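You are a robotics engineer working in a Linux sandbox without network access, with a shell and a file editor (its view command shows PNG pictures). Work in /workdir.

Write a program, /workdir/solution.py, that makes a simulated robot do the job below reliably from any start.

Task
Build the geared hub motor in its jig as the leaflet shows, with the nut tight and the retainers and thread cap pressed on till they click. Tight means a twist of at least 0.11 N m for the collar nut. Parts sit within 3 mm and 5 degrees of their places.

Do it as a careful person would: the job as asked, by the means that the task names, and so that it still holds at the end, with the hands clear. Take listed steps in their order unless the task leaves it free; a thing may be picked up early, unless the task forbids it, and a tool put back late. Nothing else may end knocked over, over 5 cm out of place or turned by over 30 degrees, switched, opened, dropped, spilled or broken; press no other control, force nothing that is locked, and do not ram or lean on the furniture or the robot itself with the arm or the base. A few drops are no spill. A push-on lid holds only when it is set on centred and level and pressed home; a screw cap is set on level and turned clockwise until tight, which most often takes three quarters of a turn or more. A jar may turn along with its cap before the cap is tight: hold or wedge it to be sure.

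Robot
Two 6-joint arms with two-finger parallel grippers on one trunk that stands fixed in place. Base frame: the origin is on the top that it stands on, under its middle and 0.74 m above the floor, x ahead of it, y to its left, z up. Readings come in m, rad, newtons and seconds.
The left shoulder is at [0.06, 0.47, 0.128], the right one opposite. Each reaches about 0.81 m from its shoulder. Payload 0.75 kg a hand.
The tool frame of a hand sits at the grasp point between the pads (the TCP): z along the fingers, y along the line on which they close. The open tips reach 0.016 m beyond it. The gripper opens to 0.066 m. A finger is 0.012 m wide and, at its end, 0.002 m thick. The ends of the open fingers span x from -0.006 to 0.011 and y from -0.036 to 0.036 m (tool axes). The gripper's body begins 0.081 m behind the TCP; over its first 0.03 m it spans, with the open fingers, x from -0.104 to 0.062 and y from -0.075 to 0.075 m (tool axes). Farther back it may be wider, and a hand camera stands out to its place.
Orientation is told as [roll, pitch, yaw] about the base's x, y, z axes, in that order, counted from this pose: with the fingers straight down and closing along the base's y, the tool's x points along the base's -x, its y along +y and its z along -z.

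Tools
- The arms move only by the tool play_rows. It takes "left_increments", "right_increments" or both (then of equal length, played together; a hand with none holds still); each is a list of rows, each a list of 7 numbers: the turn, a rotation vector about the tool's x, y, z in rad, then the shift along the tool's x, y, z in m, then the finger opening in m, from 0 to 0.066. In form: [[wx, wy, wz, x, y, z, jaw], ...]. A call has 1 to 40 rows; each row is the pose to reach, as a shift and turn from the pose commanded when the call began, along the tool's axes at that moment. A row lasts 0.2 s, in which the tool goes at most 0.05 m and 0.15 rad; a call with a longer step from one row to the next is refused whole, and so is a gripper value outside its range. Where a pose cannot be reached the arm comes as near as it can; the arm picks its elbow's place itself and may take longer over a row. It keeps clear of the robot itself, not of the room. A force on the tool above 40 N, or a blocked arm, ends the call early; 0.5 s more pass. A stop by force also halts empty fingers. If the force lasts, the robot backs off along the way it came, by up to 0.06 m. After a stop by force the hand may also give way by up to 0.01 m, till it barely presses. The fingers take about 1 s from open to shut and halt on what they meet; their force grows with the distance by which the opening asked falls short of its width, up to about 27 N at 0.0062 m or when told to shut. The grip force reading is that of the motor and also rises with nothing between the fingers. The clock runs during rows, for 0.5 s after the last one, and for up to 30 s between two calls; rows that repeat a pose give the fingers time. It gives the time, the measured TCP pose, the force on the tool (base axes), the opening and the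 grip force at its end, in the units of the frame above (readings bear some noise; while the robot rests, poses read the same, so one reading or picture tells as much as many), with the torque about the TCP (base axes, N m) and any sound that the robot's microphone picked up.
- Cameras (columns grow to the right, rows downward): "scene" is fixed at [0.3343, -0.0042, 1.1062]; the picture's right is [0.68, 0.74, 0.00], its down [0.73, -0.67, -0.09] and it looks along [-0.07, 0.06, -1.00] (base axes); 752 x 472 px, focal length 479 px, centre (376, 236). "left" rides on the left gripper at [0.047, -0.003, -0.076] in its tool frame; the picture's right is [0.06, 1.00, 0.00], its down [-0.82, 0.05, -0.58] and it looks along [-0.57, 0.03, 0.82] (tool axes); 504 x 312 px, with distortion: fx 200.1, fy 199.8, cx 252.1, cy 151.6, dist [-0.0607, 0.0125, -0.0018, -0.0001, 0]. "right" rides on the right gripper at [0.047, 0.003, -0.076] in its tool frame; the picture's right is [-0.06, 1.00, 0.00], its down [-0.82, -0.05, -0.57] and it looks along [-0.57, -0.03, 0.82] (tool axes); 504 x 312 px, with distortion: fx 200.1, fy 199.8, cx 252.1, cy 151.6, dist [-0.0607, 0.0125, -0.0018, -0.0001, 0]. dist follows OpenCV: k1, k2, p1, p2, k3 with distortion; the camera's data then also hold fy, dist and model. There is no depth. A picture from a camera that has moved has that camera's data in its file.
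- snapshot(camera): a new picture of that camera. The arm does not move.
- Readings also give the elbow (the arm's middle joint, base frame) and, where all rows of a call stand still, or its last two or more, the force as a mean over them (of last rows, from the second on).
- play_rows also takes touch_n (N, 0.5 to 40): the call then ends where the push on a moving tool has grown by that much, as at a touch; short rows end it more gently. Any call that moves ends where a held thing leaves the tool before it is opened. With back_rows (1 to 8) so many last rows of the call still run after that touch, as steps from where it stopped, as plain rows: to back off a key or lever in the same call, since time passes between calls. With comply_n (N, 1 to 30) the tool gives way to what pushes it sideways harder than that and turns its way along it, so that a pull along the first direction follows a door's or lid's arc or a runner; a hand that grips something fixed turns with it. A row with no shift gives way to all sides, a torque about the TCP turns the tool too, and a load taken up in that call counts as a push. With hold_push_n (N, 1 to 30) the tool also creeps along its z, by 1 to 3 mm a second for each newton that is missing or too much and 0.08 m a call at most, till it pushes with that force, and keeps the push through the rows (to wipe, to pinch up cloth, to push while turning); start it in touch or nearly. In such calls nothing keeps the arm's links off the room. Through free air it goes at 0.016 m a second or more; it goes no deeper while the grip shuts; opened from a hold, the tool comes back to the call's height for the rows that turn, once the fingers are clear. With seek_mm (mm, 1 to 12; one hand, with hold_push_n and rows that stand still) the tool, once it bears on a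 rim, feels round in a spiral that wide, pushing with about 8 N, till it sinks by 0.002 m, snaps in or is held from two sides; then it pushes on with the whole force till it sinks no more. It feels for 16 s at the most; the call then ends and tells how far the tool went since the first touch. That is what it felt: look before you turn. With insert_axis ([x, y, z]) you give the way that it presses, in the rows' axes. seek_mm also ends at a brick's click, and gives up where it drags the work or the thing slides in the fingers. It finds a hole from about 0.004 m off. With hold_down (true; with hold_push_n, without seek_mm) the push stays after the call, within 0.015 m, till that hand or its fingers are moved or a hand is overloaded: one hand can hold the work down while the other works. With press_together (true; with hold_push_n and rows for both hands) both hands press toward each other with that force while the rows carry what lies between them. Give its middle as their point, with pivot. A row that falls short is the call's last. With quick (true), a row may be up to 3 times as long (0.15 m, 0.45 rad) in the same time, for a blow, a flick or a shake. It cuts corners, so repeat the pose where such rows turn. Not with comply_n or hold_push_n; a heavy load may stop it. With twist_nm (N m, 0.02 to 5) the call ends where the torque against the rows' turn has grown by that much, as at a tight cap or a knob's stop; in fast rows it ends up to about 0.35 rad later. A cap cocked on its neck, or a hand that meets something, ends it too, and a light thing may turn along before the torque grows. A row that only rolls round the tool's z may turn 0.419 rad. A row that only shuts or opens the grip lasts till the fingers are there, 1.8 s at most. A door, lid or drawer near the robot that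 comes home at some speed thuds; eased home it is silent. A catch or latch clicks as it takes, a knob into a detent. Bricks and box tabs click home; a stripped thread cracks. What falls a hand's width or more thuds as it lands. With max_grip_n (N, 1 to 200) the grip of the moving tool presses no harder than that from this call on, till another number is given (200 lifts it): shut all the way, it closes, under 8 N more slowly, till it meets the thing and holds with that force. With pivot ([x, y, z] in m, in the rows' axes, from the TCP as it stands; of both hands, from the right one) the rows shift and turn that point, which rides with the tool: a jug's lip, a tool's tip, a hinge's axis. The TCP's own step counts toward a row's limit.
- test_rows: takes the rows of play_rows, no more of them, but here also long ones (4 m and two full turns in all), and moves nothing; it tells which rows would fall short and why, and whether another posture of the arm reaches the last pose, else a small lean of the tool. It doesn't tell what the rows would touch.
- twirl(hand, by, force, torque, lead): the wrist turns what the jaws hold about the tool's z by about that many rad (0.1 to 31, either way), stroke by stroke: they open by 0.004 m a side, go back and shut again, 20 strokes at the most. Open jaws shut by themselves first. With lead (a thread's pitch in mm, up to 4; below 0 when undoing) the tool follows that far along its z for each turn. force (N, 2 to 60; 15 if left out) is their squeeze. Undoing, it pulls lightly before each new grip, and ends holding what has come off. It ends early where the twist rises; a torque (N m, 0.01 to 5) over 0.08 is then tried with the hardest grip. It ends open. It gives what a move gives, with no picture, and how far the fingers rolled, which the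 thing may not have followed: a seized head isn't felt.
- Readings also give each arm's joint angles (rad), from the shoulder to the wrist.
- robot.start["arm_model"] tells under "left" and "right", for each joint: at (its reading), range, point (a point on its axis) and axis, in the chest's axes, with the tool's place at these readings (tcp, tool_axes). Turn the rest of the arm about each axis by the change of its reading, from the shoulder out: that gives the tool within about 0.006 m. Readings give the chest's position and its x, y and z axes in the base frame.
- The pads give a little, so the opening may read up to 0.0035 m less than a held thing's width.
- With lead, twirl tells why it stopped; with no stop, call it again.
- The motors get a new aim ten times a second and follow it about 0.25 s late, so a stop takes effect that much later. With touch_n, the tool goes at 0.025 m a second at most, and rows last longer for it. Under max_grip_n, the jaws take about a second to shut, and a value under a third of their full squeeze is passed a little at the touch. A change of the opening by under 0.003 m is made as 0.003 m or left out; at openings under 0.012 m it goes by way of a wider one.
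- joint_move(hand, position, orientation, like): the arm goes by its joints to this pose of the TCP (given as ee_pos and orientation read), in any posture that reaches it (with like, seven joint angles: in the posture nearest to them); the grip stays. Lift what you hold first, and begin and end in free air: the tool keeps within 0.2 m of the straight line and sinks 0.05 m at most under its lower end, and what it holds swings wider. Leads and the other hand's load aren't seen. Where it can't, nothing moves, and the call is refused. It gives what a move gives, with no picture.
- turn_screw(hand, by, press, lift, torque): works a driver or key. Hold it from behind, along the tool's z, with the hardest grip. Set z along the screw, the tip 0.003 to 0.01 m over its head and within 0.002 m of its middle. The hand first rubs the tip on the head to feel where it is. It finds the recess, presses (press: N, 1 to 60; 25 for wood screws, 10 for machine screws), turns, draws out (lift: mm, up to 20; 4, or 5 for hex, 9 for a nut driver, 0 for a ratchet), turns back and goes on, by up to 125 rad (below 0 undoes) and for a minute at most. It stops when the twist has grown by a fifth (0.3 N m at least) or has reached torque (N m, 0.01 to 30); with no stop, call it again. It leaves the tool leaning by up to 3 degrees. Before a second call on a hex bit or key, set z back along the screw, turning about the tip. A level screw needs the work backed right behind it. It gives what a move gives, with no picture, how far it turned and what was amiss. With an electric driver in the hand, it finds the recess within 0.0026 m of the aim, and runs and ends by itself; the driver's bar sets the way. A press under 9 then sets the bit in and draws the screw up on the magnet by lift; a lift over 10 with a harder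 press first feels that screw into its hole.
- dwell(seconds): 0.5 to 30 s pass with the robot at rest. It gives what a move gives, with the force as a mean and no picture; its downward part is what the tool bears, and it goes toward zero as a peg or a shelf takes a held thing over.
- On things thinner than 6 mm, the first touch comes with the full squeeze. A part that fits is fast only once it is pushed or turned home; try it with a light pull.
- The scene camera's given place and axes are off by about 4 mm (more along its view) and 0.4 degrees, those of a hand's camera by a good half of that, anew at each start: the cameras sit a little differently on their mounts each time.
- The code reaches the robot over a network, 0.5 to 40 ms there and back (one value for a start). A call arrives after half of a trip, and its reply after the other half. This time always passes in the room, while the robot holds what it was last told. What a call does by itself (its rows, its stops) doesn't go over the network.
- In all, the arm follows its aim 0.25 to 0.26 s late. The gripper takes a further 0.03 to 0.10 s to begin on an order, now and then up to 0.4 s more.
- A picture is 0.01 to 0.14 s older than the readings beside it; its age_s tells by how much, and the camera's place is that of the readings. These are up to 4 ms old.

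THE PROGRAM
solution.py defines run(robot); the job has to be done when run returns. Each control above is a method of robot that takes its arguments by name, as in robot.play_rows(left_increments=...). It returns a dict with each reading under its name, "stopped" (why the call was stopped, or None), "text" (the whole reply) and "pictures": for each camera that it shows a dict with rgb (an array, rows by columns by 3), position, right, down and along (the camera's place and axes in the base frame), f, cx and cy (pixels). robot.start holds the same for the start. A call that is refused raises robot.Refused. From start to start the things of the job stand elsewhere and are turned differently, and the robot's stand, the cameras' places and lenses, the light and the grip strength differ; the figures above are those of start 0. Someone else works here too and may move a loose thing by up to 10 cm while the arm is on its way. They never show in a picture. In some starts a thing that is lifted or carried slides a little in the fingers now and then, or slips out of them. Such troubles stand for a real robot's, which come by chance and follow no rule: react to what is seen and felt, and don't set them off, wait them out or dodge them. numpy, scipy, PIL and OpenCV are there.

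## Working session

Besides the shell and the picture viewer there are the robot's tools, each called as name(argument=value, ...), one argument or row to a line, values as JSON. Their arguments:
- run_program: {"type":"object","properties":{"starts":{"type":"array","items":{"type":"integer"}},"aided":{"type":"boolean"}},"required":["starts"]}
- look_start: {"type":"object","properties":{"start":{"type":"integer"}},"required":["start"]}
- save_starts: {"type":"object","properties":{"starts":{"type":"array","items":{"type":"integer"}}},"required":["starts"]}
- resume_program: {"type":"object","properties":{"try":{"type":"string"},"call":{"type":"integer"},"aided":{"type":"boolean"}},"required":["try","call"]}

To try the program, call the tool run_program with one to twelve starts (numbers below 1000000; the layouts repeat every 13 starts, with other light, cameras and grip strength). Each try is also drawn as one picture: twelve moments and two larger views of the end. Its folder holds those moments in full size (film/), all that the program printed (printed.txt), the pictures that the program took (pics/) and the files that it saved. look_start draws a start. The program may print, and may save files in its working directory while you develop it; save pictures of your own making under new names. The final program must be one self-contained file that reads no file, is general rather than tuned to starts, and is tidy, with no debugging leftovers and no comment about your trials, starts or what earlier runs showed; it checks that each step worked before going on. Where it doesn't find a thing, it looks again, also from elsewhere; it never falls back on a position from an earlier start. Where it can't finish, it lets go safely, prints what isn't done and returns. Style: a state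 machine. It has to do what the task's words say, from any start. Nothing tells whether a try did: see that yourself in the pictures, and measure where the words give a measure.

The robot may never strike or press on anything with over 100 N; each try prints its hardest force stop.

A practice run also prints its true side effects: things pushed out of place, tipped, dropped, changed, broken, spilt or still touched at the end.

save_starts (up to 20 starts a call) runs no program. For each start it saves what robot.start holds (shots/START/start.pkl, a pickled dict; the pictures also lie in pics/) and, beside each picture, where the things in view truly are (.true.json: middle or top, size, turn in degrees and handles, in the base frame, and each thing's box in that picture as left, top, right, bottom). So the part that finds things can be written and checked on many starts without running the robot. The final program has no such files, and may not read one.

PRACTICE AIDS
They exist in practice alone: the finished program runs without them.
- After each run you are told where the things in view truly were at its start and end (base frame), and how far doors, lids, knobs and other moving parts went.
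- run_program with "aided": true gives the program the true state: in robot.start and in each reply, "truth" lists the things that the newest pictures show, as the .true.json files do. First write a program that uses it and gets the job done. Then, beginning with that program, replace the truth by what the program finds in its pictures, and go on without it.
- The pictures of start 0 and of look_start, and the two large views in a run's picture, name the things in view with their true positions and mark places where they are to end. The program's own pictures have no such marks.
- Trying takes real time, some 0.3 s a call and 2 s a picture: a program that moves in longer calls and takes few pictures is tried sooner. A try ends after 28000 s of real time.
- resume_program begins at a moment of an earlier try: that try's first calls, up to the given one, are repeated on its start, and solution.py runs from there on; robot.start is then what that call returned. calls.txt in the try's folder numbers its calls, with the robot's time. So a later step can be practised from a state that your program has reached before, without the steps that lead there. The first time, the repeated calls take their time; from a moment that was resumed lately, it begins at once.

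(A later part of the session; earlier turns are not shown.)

```bash
cd /workdir && cat src/50_arm.py
```

```text
# ---------------------------------------------------------------- moving an arm

OPEN = 0.066
FRICTION_BAND = np.array([2.3, 10.8, 7.4, 2.5, 3.8, 2.2]) * 1e-3
JOINT_LAG = np.array([0, -1.5, 9.5, 0, 11, 0]) * 1e-3
JOINT_SAG = np.array([0, -2.5, -8.3, -4.6, -5, 0]) * 1e-3
LOAD_SAG = np.array([0, -3, -1.6, -3.8, -7.4, 0]) * 1e-3
USUAL_TORQUE, MOST_TORQUE = 5.0, 10.2
START_SAG = np.array([0, 0, 10, 0, 0, 0]) * MM
JOINT_STIFFNESS = np.array([150, 250, 190, 55, 100, 20])
HEAVY_JOINTS = np.array([0, 1, 1, 0, 0, 0])
ROW_SHIFT, ROW_TURN = 0.035, 0.11
GENTLE_STRIDE = 2.2 * MM
ARM_SPAN = 0.606
WRIST = np.array([0, 0, -0.2])
SAFE_GAP = 9 * MM
WAIST_GAP = 0.125
BENCH_FRONT = 0.33
NO_LOAD = np.zeros((0, 4))


class Setback(Exception):
    """A step did not work as planned."""


def strides(a, b, shift, twist):
    """How many steps of a given shift and turn lie between two poses."""
    step = b.minus(a)
    return max(np.linalg.norm(step[:3]) / shift, np.linalg.norm(step[3:]) / twist)


def way_length(a, b):
    """About how far the hand's parts move between two stances."""
    return np.linalg.norm((b - a) * [0.5, 1, 1, 0.15, 0.15, 0.15]) + 0.15 * abs((b - a)[[0, 3]].sum())


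def find_way(start, end, allowed, leans):
    """Stances from start to end with only allowed ones between them, or None. Two trees grow if no simple way is free."""

    def free(a, b):
        knots = np.linspace(a, b, int(way_length(a, b) / 0.012) + 3)[1:]
        return all(allowed(knot) for knot in knots[np.argsort(np.arange(len(knots))[::-1] % 5, kind="stable")])

    def branch(tree, index):
        return [] if index < 0 else [tree[index][0], *branch(tree, tree[index][1])]

    def grow(tree, target, limit):
        index = int(np.argmin([way_length(node, target) for node, _ in tree]))
        base = tree[index][0]
        count = int(way_length(base, target) / 0.04) + 1
        for n in range(1, min(count, limit) + 1):
            node = base + (target - base) * n / count
            if not free(tree[index][0], node):
                return index, False
            tree.append((node, index))
            index = len(tree) - 1
        return index, count <= limit

    def shortened(way):
        skip = next(n for n in range(len(way) - 1, 0, -1) if n == 1 or free(way[0], way[n]))
        return [way[0], *(shortened(way[skip:]) if skip < len(way) - 1 else way[-1:])]

    if free(start, end):
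        return [start, end]
    for lift in np.arange(0, 0.09, 0.02):
        top = max(start[2], end[2]) + lift
        way = [start, *(np.r_[stance[:2], top, stance[3:]] for stance in (start, end) if stance[2] < top), end]
        if all(map(free, way, way[1:])):
            return shortened(way)
    chance = np.random.default_rng(0)
    low, high = np.minimum(start, end), np.maximum(start, end)
    trees = [(start, -1)], [(end, -1)]
    for attempt in range(600):
        spread = min(0.3 + attempt / 100, 2)
        target = chance.uniform(np.r_[low[:5] - spread * np.array([0.3, 0.15, 0, 0.5, 0]), min(low[5], *leans)],
                                np.r_[high[:5] + spread * np.array([0.3, 0.05, 0.12, 0.5, 0]), max(high[5], *leans)])
        side = attempt % 2
        tips = {side: grow(trees[side], target, 4)[0]}
        tips[1 - side], met = grow(trees[1 - side], trees[side][tips[side]][0], 99)
        if met:
            return shortened(shortened(branch(trees[1], tips[1])[::-1] + branch(trees[0], tips[0])[1:])[::-1])
    return None


class Slack:
    """How far each joint rests from its aim: a sag, a lag and a band of friction to either side (a Kalman filter)."""

    def __init__(self, model):
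        self.model, self.weight = model, 0.0
        self.state = np.c_[JOINT_LAG, FRICTION_BAND]
        self.doubt = np.tile(np.diag([4e-3, 1e-3]) ** 2, (6, 1, 1))

    def bands(self, q):
        """The shoulder's friction grows with its torque."""
        return np.r_[1, abs(self.model.weight_torques(q)[1]) / USUAL_TORQUE, 1, 1, 1, 1]

    def lead(self, q, side=0):
        sag = JOINT_SAG * self.model.weight_torques(q) + LOAD_SAG * self.model.load_torques(q, self.weight)
        return sag + self.state[:, 0] + side * self.bands(q) * self.state[:, 1]

    def learn(self, q, lead, side, travel):
        self.doubt[:, 0, 0] += 1e-3 ** 2 + (0.005 * travel) ** 2
        self.doubt[:, 1, 1] += (0.0005 * travel) ** 2
        surprise = lead - self.lead(q, side)
        for joint in np.flatnonzero(side):
            mix = np.array([1, side[joint] * self.bands(q)[joint]])
            gain = self.doubt[joint] @ mix / (mix @ self.doubt[joint] @ mix + 2e-3 ** 2)
            self.state[joint] += gain * surprise[joint]
            self.doubt[joint] -= np.outer(gain, mix @ self.doubt[joint])
        self.state[:, 1] = np.clip(self.state[:, 1], 0.5 * FRICTION_BAND, 2 * FRICTION_BAND)


class Arm:
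    """One arm with its gripper and camera. Goals are true poses of the hand."""

    def __init__(self, robot, hand):
        self.robot, self.hand = robot, hand
        self.sounds = []
        self.model = ArmModel(robot.start, hand)
        self.shoulder = self.model.points[1]
        self.note(robot.start)
        self.model.mount = self.read.inverse() @ View(robot.start["pictures"][hand]).read
        self.model.fingers = self.model.mount.inverse()
        hanging = self.read.moved(START_SAG + np.r_[0, 0, 0, 0.017 * np.cross(heading(self.bearing(self.read.p)), UP)])
        self.aim = self.model.solve(hanging, self.q)[0]
        self.slack, self.side = Slack(self.model), np.zeros(6)
        self.jaw = OPEN
        self.load = NO_LOAD
        self.bench_colour = None

    def note(self, reply):
        self.reply = {key: value for key, value in reply.items() if key != "pictures"}
        angles = reply[self.hand + "_orientation"]
        self.read = Pose(reply[self.hand + "_ee_pos"], Rotation.from_euler("xyz", angles).as_matrix() @ FINGERS_DOWN)
        self.q = self.model.solve(self.read, np.array(reply[self.hand + "_joint angles"])[JOINTS])[0]
        self.width = reply[self.hand + "_gripper_width"]
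        self.force, self.torque = (np.array(reply[self.hand + name]) for name in ("_ft_force", "_wrist_torque"))
        if reply.get("heard"):
            self.sounds.append(str(reply["heard"]))

    @property
    def pose(self):
        return self.model.true_hand(self.q)

    def bearing(self, point):
        return np.arctan2(point[1] - self.shoulder[1], point[0] - self.shoulder[0])

    def joints_for(self, goal, near=None):
        return self.model.solve(goal, self.q if near is None else near, self.model.true_hand)[0]

    def spans(self, goal, slack=1.0):
        return 0.16 < np.linalg.norm(goal.apply(WRIST) - self.shoulder) < ARM_SPAN - slack * 0.011

    def burden(self, q, weight):
        """The torque that the shoulder has to lift."""
        return (self.model.weight_torques(q) + self.model.load_torques(q, weight))[1]

    def posture(self, goal, posts, slack=1.0, weight=0.0):
        """Rough joint angles for a pose, if they keep some slack to the arm's limits and its links off the posts."""
        if not self.spans(goal, slack):
            return None
        q, elbow, wrist = self.model.rough_joints(goal)
        low, high = self.model.limits.T
        if (q < low + slack * 0.08).any() or (q > high - slack * 0.08).any() or q[4] < 0.2 + slack * 0.2 or abs(q[3]) > 2:
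            return None
        if weight and self.burden(q, weight) > MOST_TORQUE - slack * 0.4:
            return None
        links = np.vstack([np.linspace(elbow, wrist, 9), np.linspace(self.shoulder, elbow, 9)[4:]])
        return q if gaps(balls(links - elbow, 0.036), Pose(elbow), posts).min() > slack * 4 * MM else None

    def waist_gap(self, pose):
        """How far the hand keeps from the axis of its own arm's foot."""
        cloud = hand_balls(OPEN)
        points = pose.apply(cloud[:, :3]) - at_height(self.shoulder, 0)
        beside = (points[:, 2] > 0.035) & (points[:, 2] < 0.2)
        return (np.hypot(*points[beside, :2].T) - cloud[beside, 3]).min(initial=1)

    def rows(self, aims):
        origin = self.model.forward(self.aim).inverse()
        steps = [origin @ self.model.forward(aim) for aim in aims]
        return {self.hand + "_increments": [[*turn_of(step.R).tolist(), *step.p.tolist(), float(self.jaw)] for step in steps]}

    def may_go(self, goal):
        """Whether the robot would let the hand go to a nearby pose."""
        return "every row is in reach" in self.robot.test_rows(**self.rows([self.joints_for(goal)]))["text"]

    def play(self, aims, **options):
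        """Send joint aims as rows."""
        path = [self.aim]
        for aim in aims:
            count = int(strides(self.model.forward(path[-1]), self.model.forward(aim), 0.046, 0.14)) + 1
            path += list(np.linspace(path[-1], aim, count + 1)[1:])
        for first in range(1, len(path), 40):
            self.note(self.robot.play_rows(**self.rows(path[first:first + 40]), **options))
            self.aim = path[first:first + 40][-1]
            if self.reply["stopped"]:
                self.aim = self.q
                raise Setback(f"the {self.hand} arm was stopped: {self.reply['stopped']}")
            if "out of reach" in self.reply["text"]:
                self.aim = self.q + self.slack.lead(self.q)
                raise Setback(f"the {self.hand} arm fell short")

    def follow(self, path, learn=True):
        """Run through joint angles, aiming beyond each joint's friction in the way that it goes."""
        start, last, side, aims = self.q, self.q, 0.5 * np.sign(self.side) * HEAVY_JOINTS, []
        for q in path:
            moving = np.abs(q - last) > 5e-4
            side, last = np.where(moving, np.sign(q - last), side), np.where(moving, q, last)
            aims.append(q + self.slack.lead(q, side))
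        self.side = side
        self.play(aims)
        if learn:
            self.slack.learn(self.q, self.aim - self.q, np.trunc(side), np.abs(self.q - start).max())

    def line(self, goal, stride=0.015, learn=True):
        """Go to a pose on a straight line, by a stride a row."""
        start, path = self.pose, [self.q]
        step = goal.minus(start)
        count = int(strides(start, goal, stride, ROW_TURN)) + 1
        for n in range(1, count + 1):
            path.append(self.joints_for(start.moved(step * n / count), path[-1]))
        self.follow(path[1:], learn)

    def rise(self, by):
        self.line(raised(self.pose, by), 0.01, learn=False)

    def settle(self, goal, point=TIP, across=0.6 * MM, height=2 * MM, tries=3):
        """Bring a point of the hand to its place in the goal; the wrist takes up small misses."""
        for _ in range(tries):
            pose = self.pose
            miss = np.r_[goal.apply(point) - pose.apply(point), goal.minus(pose)[3:]]
            coarse = abs(miss[2]) > height or np.linalg.norm(miss[3:5]) > 0.9 * DEG
            if not coarse and np.linalg.norm(miss[:2]) < across:
                break
            weight = 1 / np.array([0.1 * MM, 0.1 * MM, 0.5 * MM, 0.4 * DEG, 0.4 * DEG, 1 * DEG])
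            free = np.array([1, coarse, coarse, 1, 1, 1])
            J = weight[:, None] * self.model.jacobian(self.q, self.read.apply(point)) * free
            self.follow([self.q + np.linalg.solve(J.T @ J + 1e3 * np.eye(6), J.T @ (weight * miss))])

    def bear(self, goal, point=TIP, force=0.0, fix=0.0):
        """Aim down at a pose, with a force on a point of the hand beyond what the joints' friction takes."""
        q = self.joints_for(goal)
        J = self.model.jacobian(q, self.model.forward(q).apply(point))
        self.side = np.sign(np.linalg.solve(J, [0, 0, -1, 0, 0, 0])) * HEAVY_JOINTS
        aim = q + self.slack.lead(q, self.side) + fix - J[2] * force / JOINT_STIFFNESS
        self.play([*np.linspace(self.aim, aim, 3 + int(strides(self.pose, goal, 4 * MM, 1)))[1:], aim])

    def ease(self):
        """Stay where the hand is, without pushing."""
        self.bear(raised(self.pose, 0.5 * MM))

    def feed(self, track, point, floor, stride, most, least=0.0):
        """Take a point of the hand down a track, which gives the hand's pose for each of its heights.

        The push grows only where the hand stalls: up to most on the way, and up to least on the floor. A sound ends it.
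        """
        force, fix, stalls, heard = 0.0, np.zeros(6), 0, len(self.sounds)
        for _ in range(60):
            pose = self.pose
            z, push = pose.apply(point)[2], max(self.force[2] + self.slack.weight, force - 6, 0)
            down = z < floor + 0.8 * MM
            if len(self.sounds) > heard or (down and push >= least) or (stalls > 1 and push >= most):
                break
            miss = np.r_[track(z).apply(point) - pose.apply(point), track(z).minus(pose)[3:]]
            fix = 0.7 * fix + 0.4 * np.linalg.solve(self.model.jacobian(self.q, self.read.apply(point)), miss)
            step = min(GENTLE_STRIDE if stalls else stride, max(z - floor, 0) + 1 * MM)
            force += 3.5 * (down or stalls > 1)
            self.bear(track(z - step), point, force, fix)
            progress = z - self.pose.apply(point)[2]
            stalls = stalls + 1 if progress < max(step / 4, 0.5 * MM) else 0
            force = max(0, force - 700 * max(progress - step, 0))

    def spin(self, by):
        """Turn the hand clockwise, as seen from above, by its last joint alone."""
        step = -np.sign(self.model.jacobian(self.q)[5, 5]) * np.eye(6)[5]
        self.play(self.aim + np.outer(np.linspace(0, by, int(abs(by) / 0.13) + 2)[1:], step))

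    def stance(self, pose):
        """A pose as the fingertips' bearing, distance and height, and the hand's twist, roll and lean."""
        tip = pose.apply(TIP)
        azimuth, roll, pitch = Rotation.from_matrix(pose.R @ FINGERS_DOWN).as_euler("ZXY")
        bearing = self.bearing(tip)
        return np.array([bearing, np.linalg.norm((tip - self.shoulder)[:2]), tip[2], wrap(azimuth - bearing), roll, -pitch])

    def pose_at(self, stance):
        bearing, distance, z, twist, roll, lean = stance
        return hand_at(at_height(self.shoulder + distance * heading(bearing), z), attitude(bearing + twist, lean, roll))

    def gate(self, pose, cloud, posts):
        """The nearby pose by which a tight spot is best entered or left."""
        best, first = pose, gaps(cloud, pose, posts).min()
        if first < 1.5 * SAFE_GAP:
            ways = [UP] + [unit(heading(azimuth_of(pose) + a) + rise * UP) for a in np.arange(12) * 30 * DEG for rise in (0, 1)]
            rated = []
            for way in ways:
                rooms = np.array([gaps(cloud, pose.moved(way * far), posts).min() for far in np.linspace(0.008, 0.048, 6)])
                if rooms.min() > min(first - 1 * MM, SAFE_GAP) and rooms[-1] > first:
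                    rated.append((np.minimum(rooms, 2 * SAFE_GAP) @ [1, 1, 1, 1, 1, 5], pose.moved(way * 0.048)))
            rated.sort(key=lambda entry: -entry[0])
            best = next((gate for _, gate in rated if self.posture(gate, posts, 0.5, self.slack.weight) is not None), pose)
        return best

    def travel(self, goal, posts, pace=1.0):
        """Go to a pose by a way that keeps clear of the posts and keeps a held part upright."""
        cloud = np.vstack([hand_balls(round(max(self.width, self.jaw), 3)), self.load])

        def allowed(stance):
            pose = self.pose_at(stance)
            return (pose.p[0] < farthest and self.posture(pose, posts, 0.1, self.slack.weight) is not None
                    and gaps(cloud, pose, posts).min() > least and self.waist_gap(pose) > closest)

        if strides(self.pose, goal, 0.008, 0.03) < 1:
            return self.line(goal)
        leaving, entrance = self.gate(self.pose, cloud, posts), self.gate(goal, cloud, posts)
        least = min(SAFE_GAP, *(gaps(cloud, pose, posts).min() - 1 * MM for pose in (leaving, entrance)))
        closest = min(WAIST_GAP, *(self.waist_gap(pose) - 1 * MM for pose in (leaving, entrance)))
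        farthest = max(BENCH_FRONT, leaving.p[0], entrance.p[0]) + 0.01 if len(self.load) else np.inf
        start, end = self.stance(leaving), self.stance(entrance)
        way = find_way(start, end, allowed, start[5:] if len(self.load) else (-10 * DEG, 30 * DEG))
        if way is None:
            raise Setback(f"no free way for the {self.hand} arm")
        path = [self.q]
        for a, b in zip([self.stance(self.pose), *way], way):
            count = int(way_length(a, b) / ROW_SHIFT / pace) + 4 if way_length(a, b) > 1 * MM else 1
            for share in (1 - np.cos(np.linspace(0, np.pi, count)[1:])) / 2:
                path.append(self.joints_for(self.pose_at(a + share * (b - a)), path[-1]))
        self.follow(path[1:] + path[-1:])
        if entrance is not goal:
            self.line(goal, 0.01)

    def grip(self, jaw, force=200):
        self.jaw = jaw
        self.play([self.aim] * 2, max_grip_n=force)

    def unload(self, jaw):
        """Open the fingers; the aim loses what it allowed for the weight."""
        relief = LOAD_SAG * self.model.load_torques(self.q, self.slack.weight)
        self.jaw, self.load, self.slack.weight = jaw, NO_LOAD, 0.0
        self.play([self.aim, self.aim - relief], max_grip_n=200)

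    def snapshot(self):
        view = View(self.robot.snapshot(camera=self.hand)["pictures"][self.hand])
        view.hand, view.width = self.hand, self.width
        view.q = self.model.solve(view.read @ self.model.mount.inverse(), self.q)[0]
        view.pose = self.model.true_camera(view.q)
        cover_fingers(view, view.pose @ self.model.fingers, self.width)
        bench = view.rgb[bench_mask(view.rgb) > 0]
        if len(bench) > 10000 or self.bench_colour is None:
            self.bench_colour = np.median(bench, 0)
        view.bench_colour = self.bench_colour
        return view
```

```bash
cd /workdir && cat src/60_job.py src/70_cell.py
```

```text
# ---------------------------------------------------------------- the job (mm and degrees)

@dataclass(frozen=True)
class Grip:
    """How a kind of part is held."""
    width: float                # between the pads
    height: float               # of the fingertips over the part's underside
    weight: float = 0           # in N
    spare: float = 14           # by which the jaws open further
    leans: tuple = (0, 10, -10, 20, -20, 30, -30, 40, -40)
    offset: float = 0           # of the fingertips from the part's axis
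    roll: float = 0
    heel: float = 0             # by which the part sits behind the middle of the fingertips
    lift: float = 40
    force: float = 200
    facets: int = 15            # the turns at which the jaws can take it
    period: int = 15            # the turns at which it fits its seat
    prod: float = 19            # opening with which the fingertips press on it


GRIPS = {
    "drive cover": Grip(41, 11.5, 1.9, spare=20, prod=36),
    "bearing": Grip(32, 4),
    "axle": Grip(12, 160, 1.6, spare=30, period=90, prod=4),
    "carrier": Grip(16, 24, 4.6, leans=(40, 30, 50, -40, -30), period=120, prod=30),
    "gear": Grip(35, 3, spare=12, leans=(10, 20, 0, 30, -10, 40, -20, -30)),
    "retainer": Grip(14, 3, leans=(10, 20, 0, 30, -10, 40, -20, -30, 50), prod=4),
    "bell": Grip(6, 35, 4.2, spare=16, leans=(-35, -30, -40, 35, 40, 0), offset=42, lift=50, prod=4),
    "stator": Grip(26, 25, 5.8),
    "shell": Grip(14.5, 64.8, 6.4, spare=32, leans=(0, 10, -10), offset=50.4, roll=25, prod=4),
    "top cover": Grip(42, 7.5, 3, spare=20, prod=36),
    "seal": Grip(36, 1.5, force=9),
    "spacer": Grip(20, 2, prod=16),
    "washer": Grip(30, -1),
    "nut": Grip(20.2, 4, heel=3, facets=60, prod=16),
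    "cap": Grip(18, 3, prod=4),
}


class Fastening(enum.Enum):
    NONE = enum.auto()
    CLICK = enum.auto()
    THREAD = enum.auto()


@dataclass(frozen=True)
class Step:
    """One part's way onto its base, as heights of its underside."""
    kind: str
    base: str
    entry: float                # where it meets what guides it
    let_go: float               # how far the hand takes it
    started: float              # from where on it may be let go
    seat: float
    fastening: Fastening = Fastening.NONE


AXLE_FOOT, AXLE_TOP, PEG_TOP = 12, 198, 35
THREAD_PITCH = 1.2 * MM
TIGHT = 0.19

STEPS = [
    Step("drive cover", "jig", 44, 40, 42, 40),
    Step("bearing", "drive cover", 58, 54, 56.7, 50),
    Step("axle", "bearing", 60, AXLE_FOOT, 16, AXLE_FOOT),
    Step("carrier", "axle", AXLE_TOP, 63, 68, 63),
    *[Step("gear", "carrier", 92, 73, 80, 73)] * 3,
    *[Step("retainer", "carrier", 92, 86.5, 88, 84.5, Fastening.CLICK)] * 3,
    Step("bell", "axle", AXLE_TOP, 73, 83, 73),
    Step("stator", "axle", AXLE_TOP, 100.5, 106, 100.5),
    Step("shell", "axle", AXLE_TOP, 56.5, 61, 45.5),
    Step("top cover", "axle", AXLE_TOP, 133.4, 136, 133.4),
    Step("bearing", "axle", AXLE_TOP, 191, 196.8, 139.4),
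    Step("seal", "axle", AXLE_TOP, 191, 196.8, 149.4),
    Step("spacer", "axle", AXLE_TOP, 160, 192, 158.6),
    Step("washer", "axle", AXLE_TOP, 174, 192, 172.7),
    Step("nut", "axle", AXLE_TOP, 183.6, 190, 176.6, Fastening.THREAD),
    Step("cap", "axle", AXLE_TOP, 191.5, 194, 190.3, Fastening.CLICK),
]

# The things to find, large ones first: their number, the turn after which their outline repeats, and their looks on each rest.
STOCK = {
    "jig": (1, 90, [("jig", 0)]),
    "bell": (1, 0, [("bell", 8), ("bell", 0)]),
    "drive cover": (1, 0, [("drive cover", 0)]),
    "top cover": (1, 0, [("top cover", 0)]),
    "carrier": (1, 120, [("carrier", 0)]),
    "stator": (1, 0, [("stator", 0)]),
    "axle": (1, 0, []),
    "shell": (1, 20, [("shell", 0)]),
    "gear": (3, 0, [("gear", 0)]),
    "bearing": (2, 0, [("bearing", 0)]),
    "washer": (1, 0, [("washer on stand", 14), ("washer", 0)]),
    "seal": (1, 0, [("seal", 0)]),
    "nut": (1, 60, [("nut", 0)]),
    "spacer": (1, 0, [("spacer", 0)]),
    "cap": (1, 0, [("cap", 0)]),
    "retainer": (3, 0, [("retainer", 0)]),
}
HOLDER_SPAN, HOLDER_TOP = 0.085, 8


class Status(enum.Enum):
    LOOSE = enum.auto()
    HELD = enum.auto()
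    ASTRAY = enum.auto()
    FITTED = enum.auto()


class Part:
    """A thing whose place is known."""

    def __init__(self, kind, pose):
        self.kind, self.pose, self.home = kind, pose, pose
        self.status = Status.FITTED if kind == "jig" else Status.LOOSE

    @property
    def shape(self):
        return SHAPES[self.kind]

    @property
    def top(self):
        return self.pose.apply(UP * self.shape.height)

    @property
    def stand(self):
        """The part's pose, set upright about the place where it is gripped."""
        rise = UP * GRIPS[self.kind].height * MM
        return upright(self.pose.apply(rise) - rise, yaw_of(self.pose))

    def pins(self):
        return [self.pose @ Pose(at_height(pin * MM, 0)) for pin in PINS] if self.kind == "carrier" else []

    def pin_posts(self):
        return [post(pin.p, pin.p[2] + PIN_TOP * MM, 4 * MM) for pin in self.pins()]

    def posts(self):
        return [post(self.pose.apply(UP * top), self.pose.p[2] + top, radius) for _, radius, _, top in self.shape.tubes] + self.pin_posts()

    def rest_posts(self):
        """The fixed things that belong to a part where it is first found."""
        point, yaw = self.pose.p, yaw_of(self.pose)
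        if self.kind == "jig":
            return [post(point, 0.013, 0.003, (0.073, 0.073), yaw)]
        if self.kind == "axle":
            return [post(point + 0.05 * heading(yaw), 0.008, 0.003, (0.083, 0.029), yaw), post(point, 0.034, 0.003, (0.011, 0.011), yaw),
                    post(point + HOLDER_SPAN * heading(yaw), 0.031, 0.009)]
        if self.kind == "washer" and point[2] > 0.007:
            return [post(point, 0.010, 0.034), post(point, 0.021, 0.006)]
        return []


# ---------------------------------------------------------------- what is known of the bench, and how to learn more

# Survey poses of the right hand: x, y, z, azimuth and lean. The left hand takes their mirror images.
HIGH_VIEWS = [(0.36, -0.40, 0.24, 0, 10), (0.27, -0.27, 0.24, -80, 5), (0.33, -0.12, 0.24, 30, 5), (0.22, -0.10, 0.24, 20, -10),
              (0.20, -0.27, 0.24, 0, -15), (0.15, -0.24, 0.24, 90, 10), (0.17, -0.20, 0.24, 150, 10)]
LOW_VIEWS = [(0.20, -0.08, 0.15, 140, -5), (0.27, -0.02, 0.15, 90, 0), (0.30, -0.13, 0.17, 30, -25), (0.24, -0.33, 0.12, 80, -20),
             (0.25, -0.27, 0.14, 175, -10), (0.22, -0.40, 0.15, 170, 0), (0.33, -0.27, 0.14, -50, -10), (0.30, -0.40, 0.17, 10, -25)]
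PARKED = HIGH_VIEWS[0]
VIEW_GAP = 0.015
SIGHT_LINE = np.array([-np.sin(18 * DEG), 0, np.cos(18 * DEG)])
LEAST_LIKENESS, LEAST_SUPPORT = 0.6, 0.25


def survey_pose(hand, x, y, z, azimuth, lean):
    side = 1 if hand == "right" else -1
    return Pose([x, side * y, z], attitude(side * azimuth * DEG, lean * DEG))


def nearest_views(views, point, count=5):
    """The views that show a point largest and most from above."""
    seeing = [view for view in views if view.sees(point[None], 15)[0] and view.pose.p[2] > point[2]]
    return sorted(seeing, key=lambda view: np.linalg.norm(view.pose.p - point) ** 2 / (view.pose.p - point)[2])[:count]


def standing_freedom(part, shift):
    """How a part that stands on its rest may differ from a guess; the axle leans in its holder."""
    if part.kind == "axle":
        return freedom([shift / 2, shift / 2, 0], [1 * DEG, 1 * DEG, 0])
    if part.status is Status.ASTRAY:
        return freedom([shift / 2] * 3, [2 * DEG, 2 * DEG, 0])
    return freedom([shift, shift, 0], [0, 0, STOCK[part.kind][1] / 24 * DEG])


def likelier(usual, unusual):
    """The fit of the usual kind, unless the other one is clearly better."""
    return unusual if unusual.support > usual.support + 0.08 else usual


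class Cell:
    """The arms, the map of the bench and the parts on it."""

    def __init__(self, robot):
        self.arms = {hand: Arm(robot, hand) for hand in HANDS}
        self.bench = BenchMap({hand: arm.model for hand, arm in self.arms.items()})
        self.parts, self.rests, self.phantoms = [], {}, []

    def having(self, kind, *statuses):
        return [part for part in self.parts if part.kind == kind and (not statuses or part.status in statuses)]

    def missing(self):
        return [kind for kind, (count, *_) in STOCK.items() if len(self.having(kind)) < count]

    def posts(self, but=None):
        standing = [part for part in self.parts if part is not but and part.status is not Status.HELD]
        return np.array([*FIXED_POSTS, *itertools.chain(*self.rests.values(), *(part.posts() for part in standing))])

    def outline_of(self, *parts):
        """The visible outline of parts that move as one with the first of them."""
        riders = [(part, parts[0].pose.inverse() @ part.pose) for part in parts]
        others = [(other, other.pose) for other in self.parts
                  if other not in parts and np.linalg.norm((other.pose.p - parts[0].pose.p)[:2]) < 0.15]

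        def outline(view, pose):
            pieces = []
            for part, place in riders:
                own = part.shape.outline(view, pose @ place)
                pieces.append(Outline(place.apply(own.points), own.tangents @ place.R.T, own.contrasts))
            whole = Outline.join(pieces)
            for other, where in others + [(part, pose @ place) for part, place in riders if len(riders) > 1]:
                whole = whole.only(~other.shape.hides(where.local(pose.apply(whole.points)), where.local(view.pose.p)))
            return whole

        return outline

    # ---- looking

    def look(self, arm):
        view = arm.snapshot()
        if self.bench.views:
            self.bench.locate(view)
        return view

    def park(self, arm):
        arm.travel(survey_pose(arm.hand, *PARKED), self.posts())

    def make_way_for(self, arm):
        for other in self.arms.values():
            if other is not arm and np.linalg.norm(other.pose.p - survey_pose(other.hand, *PARKED).p) > 0.03:
                self.park(other)

    def can_view_from(self, arm, pose):
        posts = self.posts()
        return (arm.posture(pose, posts) is not None and gaps(hand_balls(OPEN), pose, posts).min() > VIEW_GAP
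                and arm.waist_gap(pose) > WAIST_GAP)

    def vantages(self, arm, point, distance, count):
        """Poses from which an arm's camera sees a point from different sides."""
        found = {}
        for swing in (-38, 38, 0, -70, 70, -110, 110, -150, 150):
            for lean, further in itertools.product((15, 25, 0, 35, 45, -15), (0, 0.02, 0.04)):
                R = attitude(arm.bearing(point) + swing * DEG, lean * DEG)
                pose = hand_at(point, R, CAMERA_ON_HAND + (distance + further) * SIGHT_LINE)
                if len(found) < count and self.can_view_from(arm, pose):
                    found[swing] = pose
                    break
        poses = [found[swing] for swing in sorted(found)]
        return min(poses, poses[::-1], key=lambda order: sum(strides(arm.pose, pose, 0.1, 1) for pose in order[:1]))

    def sight(self, point, distance, arm=None, count=2):
        """Views of a point, if possible with the given arm."""
        arms = sorted(self.arms.values(), key=lambda other: (other is not arm, np.linalg.norm(other.shoulder - point)))
        for arm in arms:
            poses = self.vantages(arm, point, distance, count)
            if len(poses) > 1:
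                self.make_way_for(arm)
                arm.jaw = OPEN
                return [self.view_from(arm, pose) for pose in poses]
        raise Setback("no arm can look there")

    def view_from(self, arm, pose):
        arm.travel(pose, self.posts())
        return self.look(arm)

    def sweep(self, stations, shift=(0, 0, 0)):
        """Views of the whole bench; each station is raised as far as the things below it need."""
        views = []
        for arm in self.arms.values():
            self.make_way_for(arm)
            arm.jaw = OPEN
            for station in stations:
                poses = (raised(survey_pose(arm.hand, *station).moved(shift), rise) for rise in np.arange(0, 0.11, 0.02))
                pose = next((pose for pose in poses if self.can_view_from(arm, pose)), None)
                if pose:
                    views.append(self.view_from(arm, pose))
        return views

    def calibrate(self, views):
        """Learn the map, the arms' errors and the fingers' places from the survey's views."""
        self.bench.calibrate(views)
        for arm in self.arms.values():
            own = [view for view in views if view.hand == arm.hand]
            arm.model.fingers, support = find_fingers(own, arm.model.mount, OPEN)
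            if support < LEAST_SUPPORT:
                raise Setback(f"the {arm.hand} camera does not show its fingers")

    # ---- taking stock

    def is_free(self, kind, point):
        """Whether a part could stand at a point."""
        taken = np.array([*FIXED_POSTS, *itertools.chain(*(part.posts() for part in self.parts))])
        return gaps_aside(point[0], point[1], taken).min() > 0.6 * SHAPES[kind].radius - 4 * MM

    def fit_standing(self, part, views):
        """Fit a part that stands on its rest within some millimetres of its known place."""
        period = STOCK[part.kind][1] * DEG
        guesses = [part.pose @ upright((0, 0, 0), yaw) for yaw in np.unique(np.arange(-6, 6) * period / 12)]
        return best_fit(views, self.outline_of(part), guesses, standing_freedom(part, 3 * MM))

    def likely_places(self, kind, tints):
        """Poses at which the colours suggest a part, with their likeness."""
        if kind == "axle":
            bells = [bell.pose.p for bell in self.having("bell", Status.LOOSE) if bell.pose.p[2] > 0]
            ways = [tints.palest_way(bell, 0.05, 0.115, HOLDER_TOP) for bell in bells]
            return [(upright(bell + HOLDER_SPAN * heading(way), way + np.pi), 1.0) for bell, way in zip(bells, ways)]
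        count, _, looks = STOCK[kind]
        return [(Pose(point), likeness) for look, base in looks for point, likeness in tints.places(look, base, count + 5)
                if likeness > LEAST_LIKENESS and self.is_free(kind, point)]

    def take_stock(self, views, low=BENCH_LOW, high=BENCH_HIGH):
        """Find the missing parts by their colours, and place them by their outlines."""
        tints = TintMap(views, low, high)
        for kind in self.missing():
            found = []
            for pose, likeness in self.likely_places(kind, tints):
                part = Part(kind, pose)
                near = nearest_views(views, part.top)
                if kind == "shell":
                    part.pose = best_fit(near, self.outline_of(part), [pose], freedom([0.02, 0.02, 0]), 4000).pose
                fit = self.fit_standing(part, near)
                if fit.support > LEAST_SUPPORT:
                    doubt = 0.3 * sum(np.linalg.norm(fit.pose.p - point) < 0.01 for point in self.phantoms)
                    found.append((likeness + fit.support - doubt, Part(kind, fit.pose)))
            for _, part in sorted(found, key=lambda entry: -entry[0]):
                if kind in self.missing() and self.is_free(kind, part.pose.p):
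                    self.parts.append(part)
                    self.rests.setdefault(kind, part.rest_posts())

    def recount(self, views):
        self.parts, self.rests = [], {}
        self.take_stock(views)

    # ---- following the parts

    def fit_held(self, part, hand, view):
        """Fit a part that hangs in the fingers, where it may have swung or slid."""
        lever, roll = part.pose.p - hand.apply(TIP - [0, 0, 0.004]), (3 if GRIPS[part.kind].offset else 1) * DEG
        kept = freedom([0.5 * MM, 0.2 * MM, 0.5 * MM], [roll, 3 * DEG, 1 * DEG], hand.R, lever)
        slid = freedom([3 * MM, 0.2 * MM, 3 * MM], [roll, 10 * DEG, 1 * DEG], hand.R, lever)
        return likelier(best_fit([view], part.shape.outline, [part.pose], kept),
                        best_fit([view], part.shape.outline, [part.pose], slid, 3000))

    def fit_seated(self, part, guesses, views):
        """Fit a part that was let go on its way to its seat, where it may have caught and tilted."""
        outline, spin = self.outline_of(part), min(STOCK[part.kind][1] / 6, 5) * DEG
        tilt = 1.7 * MM / np.hypot(part.shape.radius, part.shape.height / 2)
        level = best_fit(views, outline, guesses, freedom([1 * MM, 1 * MM, 2 * MM], [1 * DEG, 1 * DEG, spin]))
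        cocked = freedom([1.5 * MM, 1.5 * MM, 2.5 * MM], [tilt, tilt, spin], lever=-UP * part.shape.height / 2)
        return likelier(level, best_fit(views, outline, [level.pose, guesses[-1]], cocked, 3000))

    def follow(self, parts, views, loose, turns=()):
        """Fit parts that move as one and may have taken one of some turns, and move them if the views support it."""
        outline = self.outline_of(*parts)
        fit = best_fit(views, outline, [parts[0].pose], loose)
        if len(turns):
            fit = likelier(fit, best_fit(views, outline, [parts[0].pose @ upright((0, 0, 0), angle) for angle in turns], loose))
        if fit.support > LEAST_SUPPORT:
            change = fit.pose @ parts[0].pose.inverse()
            for part in parts:
                part.pose = change @ part.pose
        return fit

    def follow_axle(self, views):
        """The axle has some play in the jig, and all that is on it leans with it."""
        for axle in self.having("axle", Status.FITTED):
            before = axle.pose
            self.follow([axle], views, freedom([0.3 * MM, 0.3 * MM, 0], [0.6 * DEG, 0.6 * DEG, 0]))
            for part in self.parts:
                if part.status is Status.FITTED and part is not axle and part.pose.p[2] > 0.06:
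                    part.pose = axle.pose @ before.inverse() @ part.pose

    def follow_carrier(self, views):
        """The carrier turns freely on the axle, with all that is on its pins."""
        parts = [part for kind in ("carrier", "gear", "retainer") for part in self.having(kind, Status.FITTED)]
        self.follow(parts, views, freedom([0.7 * MM, 0.7 * MM, 0], [0, 0, 4 * DEG]), np.arange(-54, 55, 12) * DEG)
```

```bash
cd /workdir && cat src/80_plan.py
```

```text
# ---------------------------------------------------------------- choosing an arm and a grip

TURNS = np.arange(0, 360, 15)
HOVER = 12 * MM
NUT_AXIS = np.array([1.0, -0.4, 16]) * MM
SPOTS = level_grid((0.14, -0.38), (0.35, 0.39), 0.04, 0.0).reshape(-1, 3)


@dataclass
class Seat:
    """Where a step takes a part: a frame that rides on its base, with z along the way in."""
    step: Step
    base: Part
    place: Pose

    @property
    def pose(self):
        return self.base.pose @ self.place

    def at(self, z):
        """The frame on the seat's axis at a height."""
        return self.pose @ Pose(UP * (z - self.pose.p[2]))

    def miss(self, point):
        """How far a point lies from the seat's axis."""
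        return np.linalg.norm(self.pose.local(point)[:2])


@dataclass
class Plan:
    """A way to take a part to a seat: the part's pose in the hand, and its turn on the seat."""
    merit: float
    arm: Arm
    part: Part
    hold: Pose
    seat: Seat
    spin: float

    @property
    def grasp(self):
        return self.part.stand @ self.hold.inverse()

    def hand(self, z, twist=0.0):
        """The hand's pose that has the part's underside at a height on the seat's axis."""
        return self.seat.at(z) @ upright((0, 0, 0), self.spin + twist) @ self.hold.inverse()


def opening(kind):
    return min(OPEN, (GRIPS[kind].width + GRIPS[kind].spare) * MM)


def holds_of(part):
    """The poses in the hand to try for a part, each with a cost: by lean, and by side if it is gripped by its wall."""
    grip = GRIPS[part.kind]
    height = max(grip.height * MM, 1.2 * MM - part.pose.p[2])
    for lean, side in itertools.product(grip.leans, (1, -1) if grip.offset else (1,)):
        ahead = (part.shape.height - height) / 2 * np.tan(lean * DEG) if grip.offset else 0
        tips = np.array([ahead, side * grip.offset * MM, height + TIP[0] * abs(np.sin(lean * DEG))])
        hand = hand_at(tips, attitude(0, lean * DEG, -side * grip.roll * DEG), TIP - [grip.heel * MM, 0, 0])
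        yield hand.inverse(), 0.015 * abs(lean - grip.leans[0])


def merit_of(arm, poses, posts, width, weight=0.0, slack=1.0):
    """How well an arm can take its hand through poses: room for the hand, and an easy posture. Minus infinity if it cannot."""
    if not all(arm.spans(pose, slack) for pose in poses):
        return -np.inf
    cloud = hand_balls(width)
    margin = 1.2 * MM + 0.045 * np.linalg.norm(cloud[:, [0, 2]] - TIP[[0, 2]], axis=1)
    rooms = np.full(len(cloud), 2.0)
    for pose in poses[::-1]:
        rooms = np.minimum(rooms, gaps(cloud, pose, posts) / margin)
        if rooms.min() < 0.7 * slack:
            return -np.inf
    postures = [arm.posture(pose, posts, slack, weight) for pose in (poses[0], poses[-1])]
    waist = arm.waist_gap(poses[-1])
    if any(q is None for q in postures) or waist < 0.1:
        return -np.inf
    q = postures[0]
    stretch = np.linalg.norm(poses[0].apply(WRIST) - arm.shoulder)
    strain = (0.1 * abs(q[5]) + 0.25 * abs(q[3]) + 0.6 * max(0.9 - q[4], 0)
              + 40 * max(WAIST_GAP - waist, 0) + 15 * max(stretch - 0.57, 0) + 0.8 * max(arm.burden(q, weight) - 8.5, 0))
    return 0.7 * (rooms.min() + rooms[cloud[:, 2] < 0.009].min()) - strain


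class Planner:
    """Chooses arms, grips and turns from what the cell knows."""

    def __init__(self, cell):
        self.cell = cell
        self.barred = []

    def merits(self, arm, hold, frames, posts, width, every=15, **limits):
        """For each turn of a held part about its axis, the merit of taking it through some frames."""
        merits = np.full(len(TURNS), -np.inf)
        for n in np.flatnonzero(TURNS % every == 0):
            poses = [frame @ upright((0, 0, 0), TURNS[n] * DEG) @ hold.inverse() for frame in frames]
            merits[n] = merit_of(arm, poses, posts, width, **limits)
            merits[n] -= sum(strides(poses[-1], pose, 0.03, 35 * DEG) < 1 for pose in self.barred)
        return merits

    def seats(self, step):
        """The free seats of a step."""
        base = self.cell.having(step.base, Status.FITTED)[-1]
        if step.base == "carrier":
            filled = [part.pose.p for part in self.cell.having(step.kind, Status.FITTED)]
            frames = [pin for pin in base.pins() if all(np.linalg.norm((pin.p - point)[:2]) > 0.02 for point in filled)]
        elif step.kind == "axle":
            frames = [upright(base.pose.p, yaw_of(self.cell.having("jig")[0].pose))]
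        elif step.kind == "carrier":
            gears = np.mean([gear.pose.p for gear in self.cell.having("gear")], 0)
            arm = min(self.cell.arms.values(), key=lambda arm: np.linalg.norm(arm.shoulder - gears))
            frames = [base.pose @ upright((0, 0, 0), arm.bearing(base.pose.p) + np.pi - yaw_of(base.pose))]
        else:
            frames = [base.pose]
        return [Seat(step, base, base.pose.inverse() @ frame @ Pose(UP * (step.seat * MM - frame.p[2]))) for frame in frames]

    def lift(self, part):
        """How far a part has to rise to be free."""
        on_axle = any(np.linalg.norm(axle.pose.local(part.pose.p)[:2]) < 0.01 for axle in self.cell.having("axle", Status.FITTED))
        return max(GRIPS[part.kind].lift * MM, on_axle * (AXLE_TOP * MM + HOVER - part.pose.p[2]))

    def takes(self, arm, hold, part):
        posts = np.array([*self.cell.posts(part), *part.pin_posts()])
        frames = [raised(part.stand, self.lift(part)), part.stand]
        return self.merits(arm, hold, frames, posts, opening(part.kind), GRIPS[part.kind].facets, weight=GRIPS[part.kind].weight)

    def puts(self, arm, hold, seat, slack=1.0):
        kind, frames = seat.step.kind, [seat.at(z) for z in np.linspace(seat.step.entry * MM + HOVER, seat.step.let_go * MM, 3)]
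        return self.merits(arm, hold, frames, self.cell.posts(), opening(kind), weight=GRIPS[kind].weight, slack=slack)

    def plans(self, parts, seats):
        """The best plan, if there is one, for each pair of a part and a seat."""
        best, keyed = {}, (TURNS[:, None] - TURNS) % GRIPS[parts[0].kind].period == 0
        for arm, (hold, cost) in itertools.product(self.cell.arms.values(), holds_of(parts[0])):
            takes = [self.takes(arm, hold, part) for part in parts]
            if np.max(takes) == -np.inf:
                continue
            puts = [self.puts(arm, hold, seat) for seat in seats]
            for (i, take), (j, put) in itertools.product(enumerate(takes), enumerate(puts)):
                merits = np.where(keyed, np.minimum(take[:, None], put) + 0.3 * (take[:, None] + put) - cost, -np.inf)
                a, b = TURNS[list(np.unravel_index(merits.argmax(), merits.shape))] * DEG
                if merits.max() > (best[i, j].merit if (i, j) in best else -np.inf):
                    best[i, j] = Plan(merits.max(), arm, parts[i], hold @ upright((0, 0, 0), -a), seats[j], b - a)
        return best

    def direct(self, step):
        """The plan for a step. Where there are several parts and seats, the hardest pair of their best matching goes first."""
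        parts, seats = self.cell.having(step.kind, Status.LOOSE), self.seats(step)
        best = self.plans(parts, seats)
        places = np.arange(max(len(parts), len(seats))) % len(seats)
        matchings = [sorted((best[pair] for pair in enumerate(order) if pair in best), key=lambda plan: plan.merit)
                     for order in itertools.permutations(places)]
        chosen = max(matchings, key=lambda plans: (len(plans), sum(-np.exp(-plan.merit) for plan in plans)))
        return chosen[0] if chosen else None

    def detour(self, step, part, held=None):
        """A plan that sets a part down where it can be taken to its seat from: at its home, or on a free spot."""
        jig, posts = self.cell.having("jig")[0], self.cell.posts(part)
        room = gaps_aside(*SPOTS[:, :2].T, posts).min(0) - part.shape.radius
        spots = sorted(SPOTS[room > 0.02], key=lambda spot: np.linalg.norm(spot - part.pose.p) + np.linalg.norm(spot - jig.pose.p))
        spots = [part.home, *(upright(spot, yaw_of(part.home)) for spot in spots if part.kind != "axle")]
        for spot, drop in itertools.product(spots, (0, 4, 8) if held else (0,)):
            z = spot.p[2] / MM
            seat = Seat(Step(part.kind, "bench", PEG_TOP if z > 1 else z + drop, z + drop, z + drop + 3, z), jig, jig.pose.inverse() @ spot)
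            if held:
                plan = Plan(0, held.arm, part, held.hold, seat, 0.0)
                plan = plan if self.turn_anew(plan) else None
            else:
                plan = self.plans([part], [seat]).get((0, 0))
            if plan and self.plans([Part(part.kind, spot)], self.seats(step)):
                return plan
        return None

    def turn_anew(self, plan):
        """Choose the held part's turn on its seat again, for the hold that it now has."""
        merits = self.puts(plan.arm, plan.hold @ upright((0, 0, 0), -plan.spin), plan.seat, 0.4)
        merits = np.where(TURNS % GRIPS[plan.part.kind].period == 0, merits + 0.5 * (TURNS == 0), -np.inf)
        plan.spin += TURNS[merits.argmax()] * DEG
        return merits.max() > -np.inf

    def prod(self, part, floor, clear):
        """An arm, the part's top as a frame, and that frame in the hand whose fingertips press on it."""
        grip, options = GRIPS[part.kind], []
        frames = [Pose(at_height(part.top, z)) for z in (clear, (clear + floor) / 2, floor)]
        posts = np.array([row for row in self.cell.posts(part) if row[2] > floor + 1 * MM or np.linalg.norm(row[:2] - part.top[:2]) > 0.07])
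        for arm, lean in itertools.product(self.cell.arms.values(), (0, 10, -10, 20, -20, 30)):
            hold = hand_at(np.array([0, grip.offset * MM, 0]), attitude(0, lean * DEG), TIP + [TIP[0] * np.sign(lean), 0, 0]).inverse()
            for angle, merit in zip(TURNS, self.merits(arm, hold, frames, posts, grip.prod * MM)):
                turned = hold @ upright((0, 0, 0), -angle * DEG)
                options.append((merit - 0.03 * abs(lean) - 0.05 * strides(arm.pose, frames[0] @ turned.inverse(), 0.05, 1), arm, turned))
        merit, arm, hold = max(options, key=lambda option: option[0])
        if merit == -np.inf:
            raise Setback(f"no arm can press on the {part.kind}")
        self.barred.append(frames[-1] @ hold.inverse())
        return arm, hold

    def wrench(self, nut):
        """The arm that can best stand upright over the nut."""
        def merit(arm):
            poses = [hand_at(nut.top + UP * rise, attitude(arm.bearing(nut.top)), NUT_AXIS) for rise in (0.015, -0.008)]
            return merit_of(arm, poses, self.cell.posts(nut), opening("nut"))

        arm = max(self.cell.arms.values(), key=merit)
        if merit(arm) == -np.inf:
            raise Setback("no arm can stand upright over the nut")
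        return arm
```

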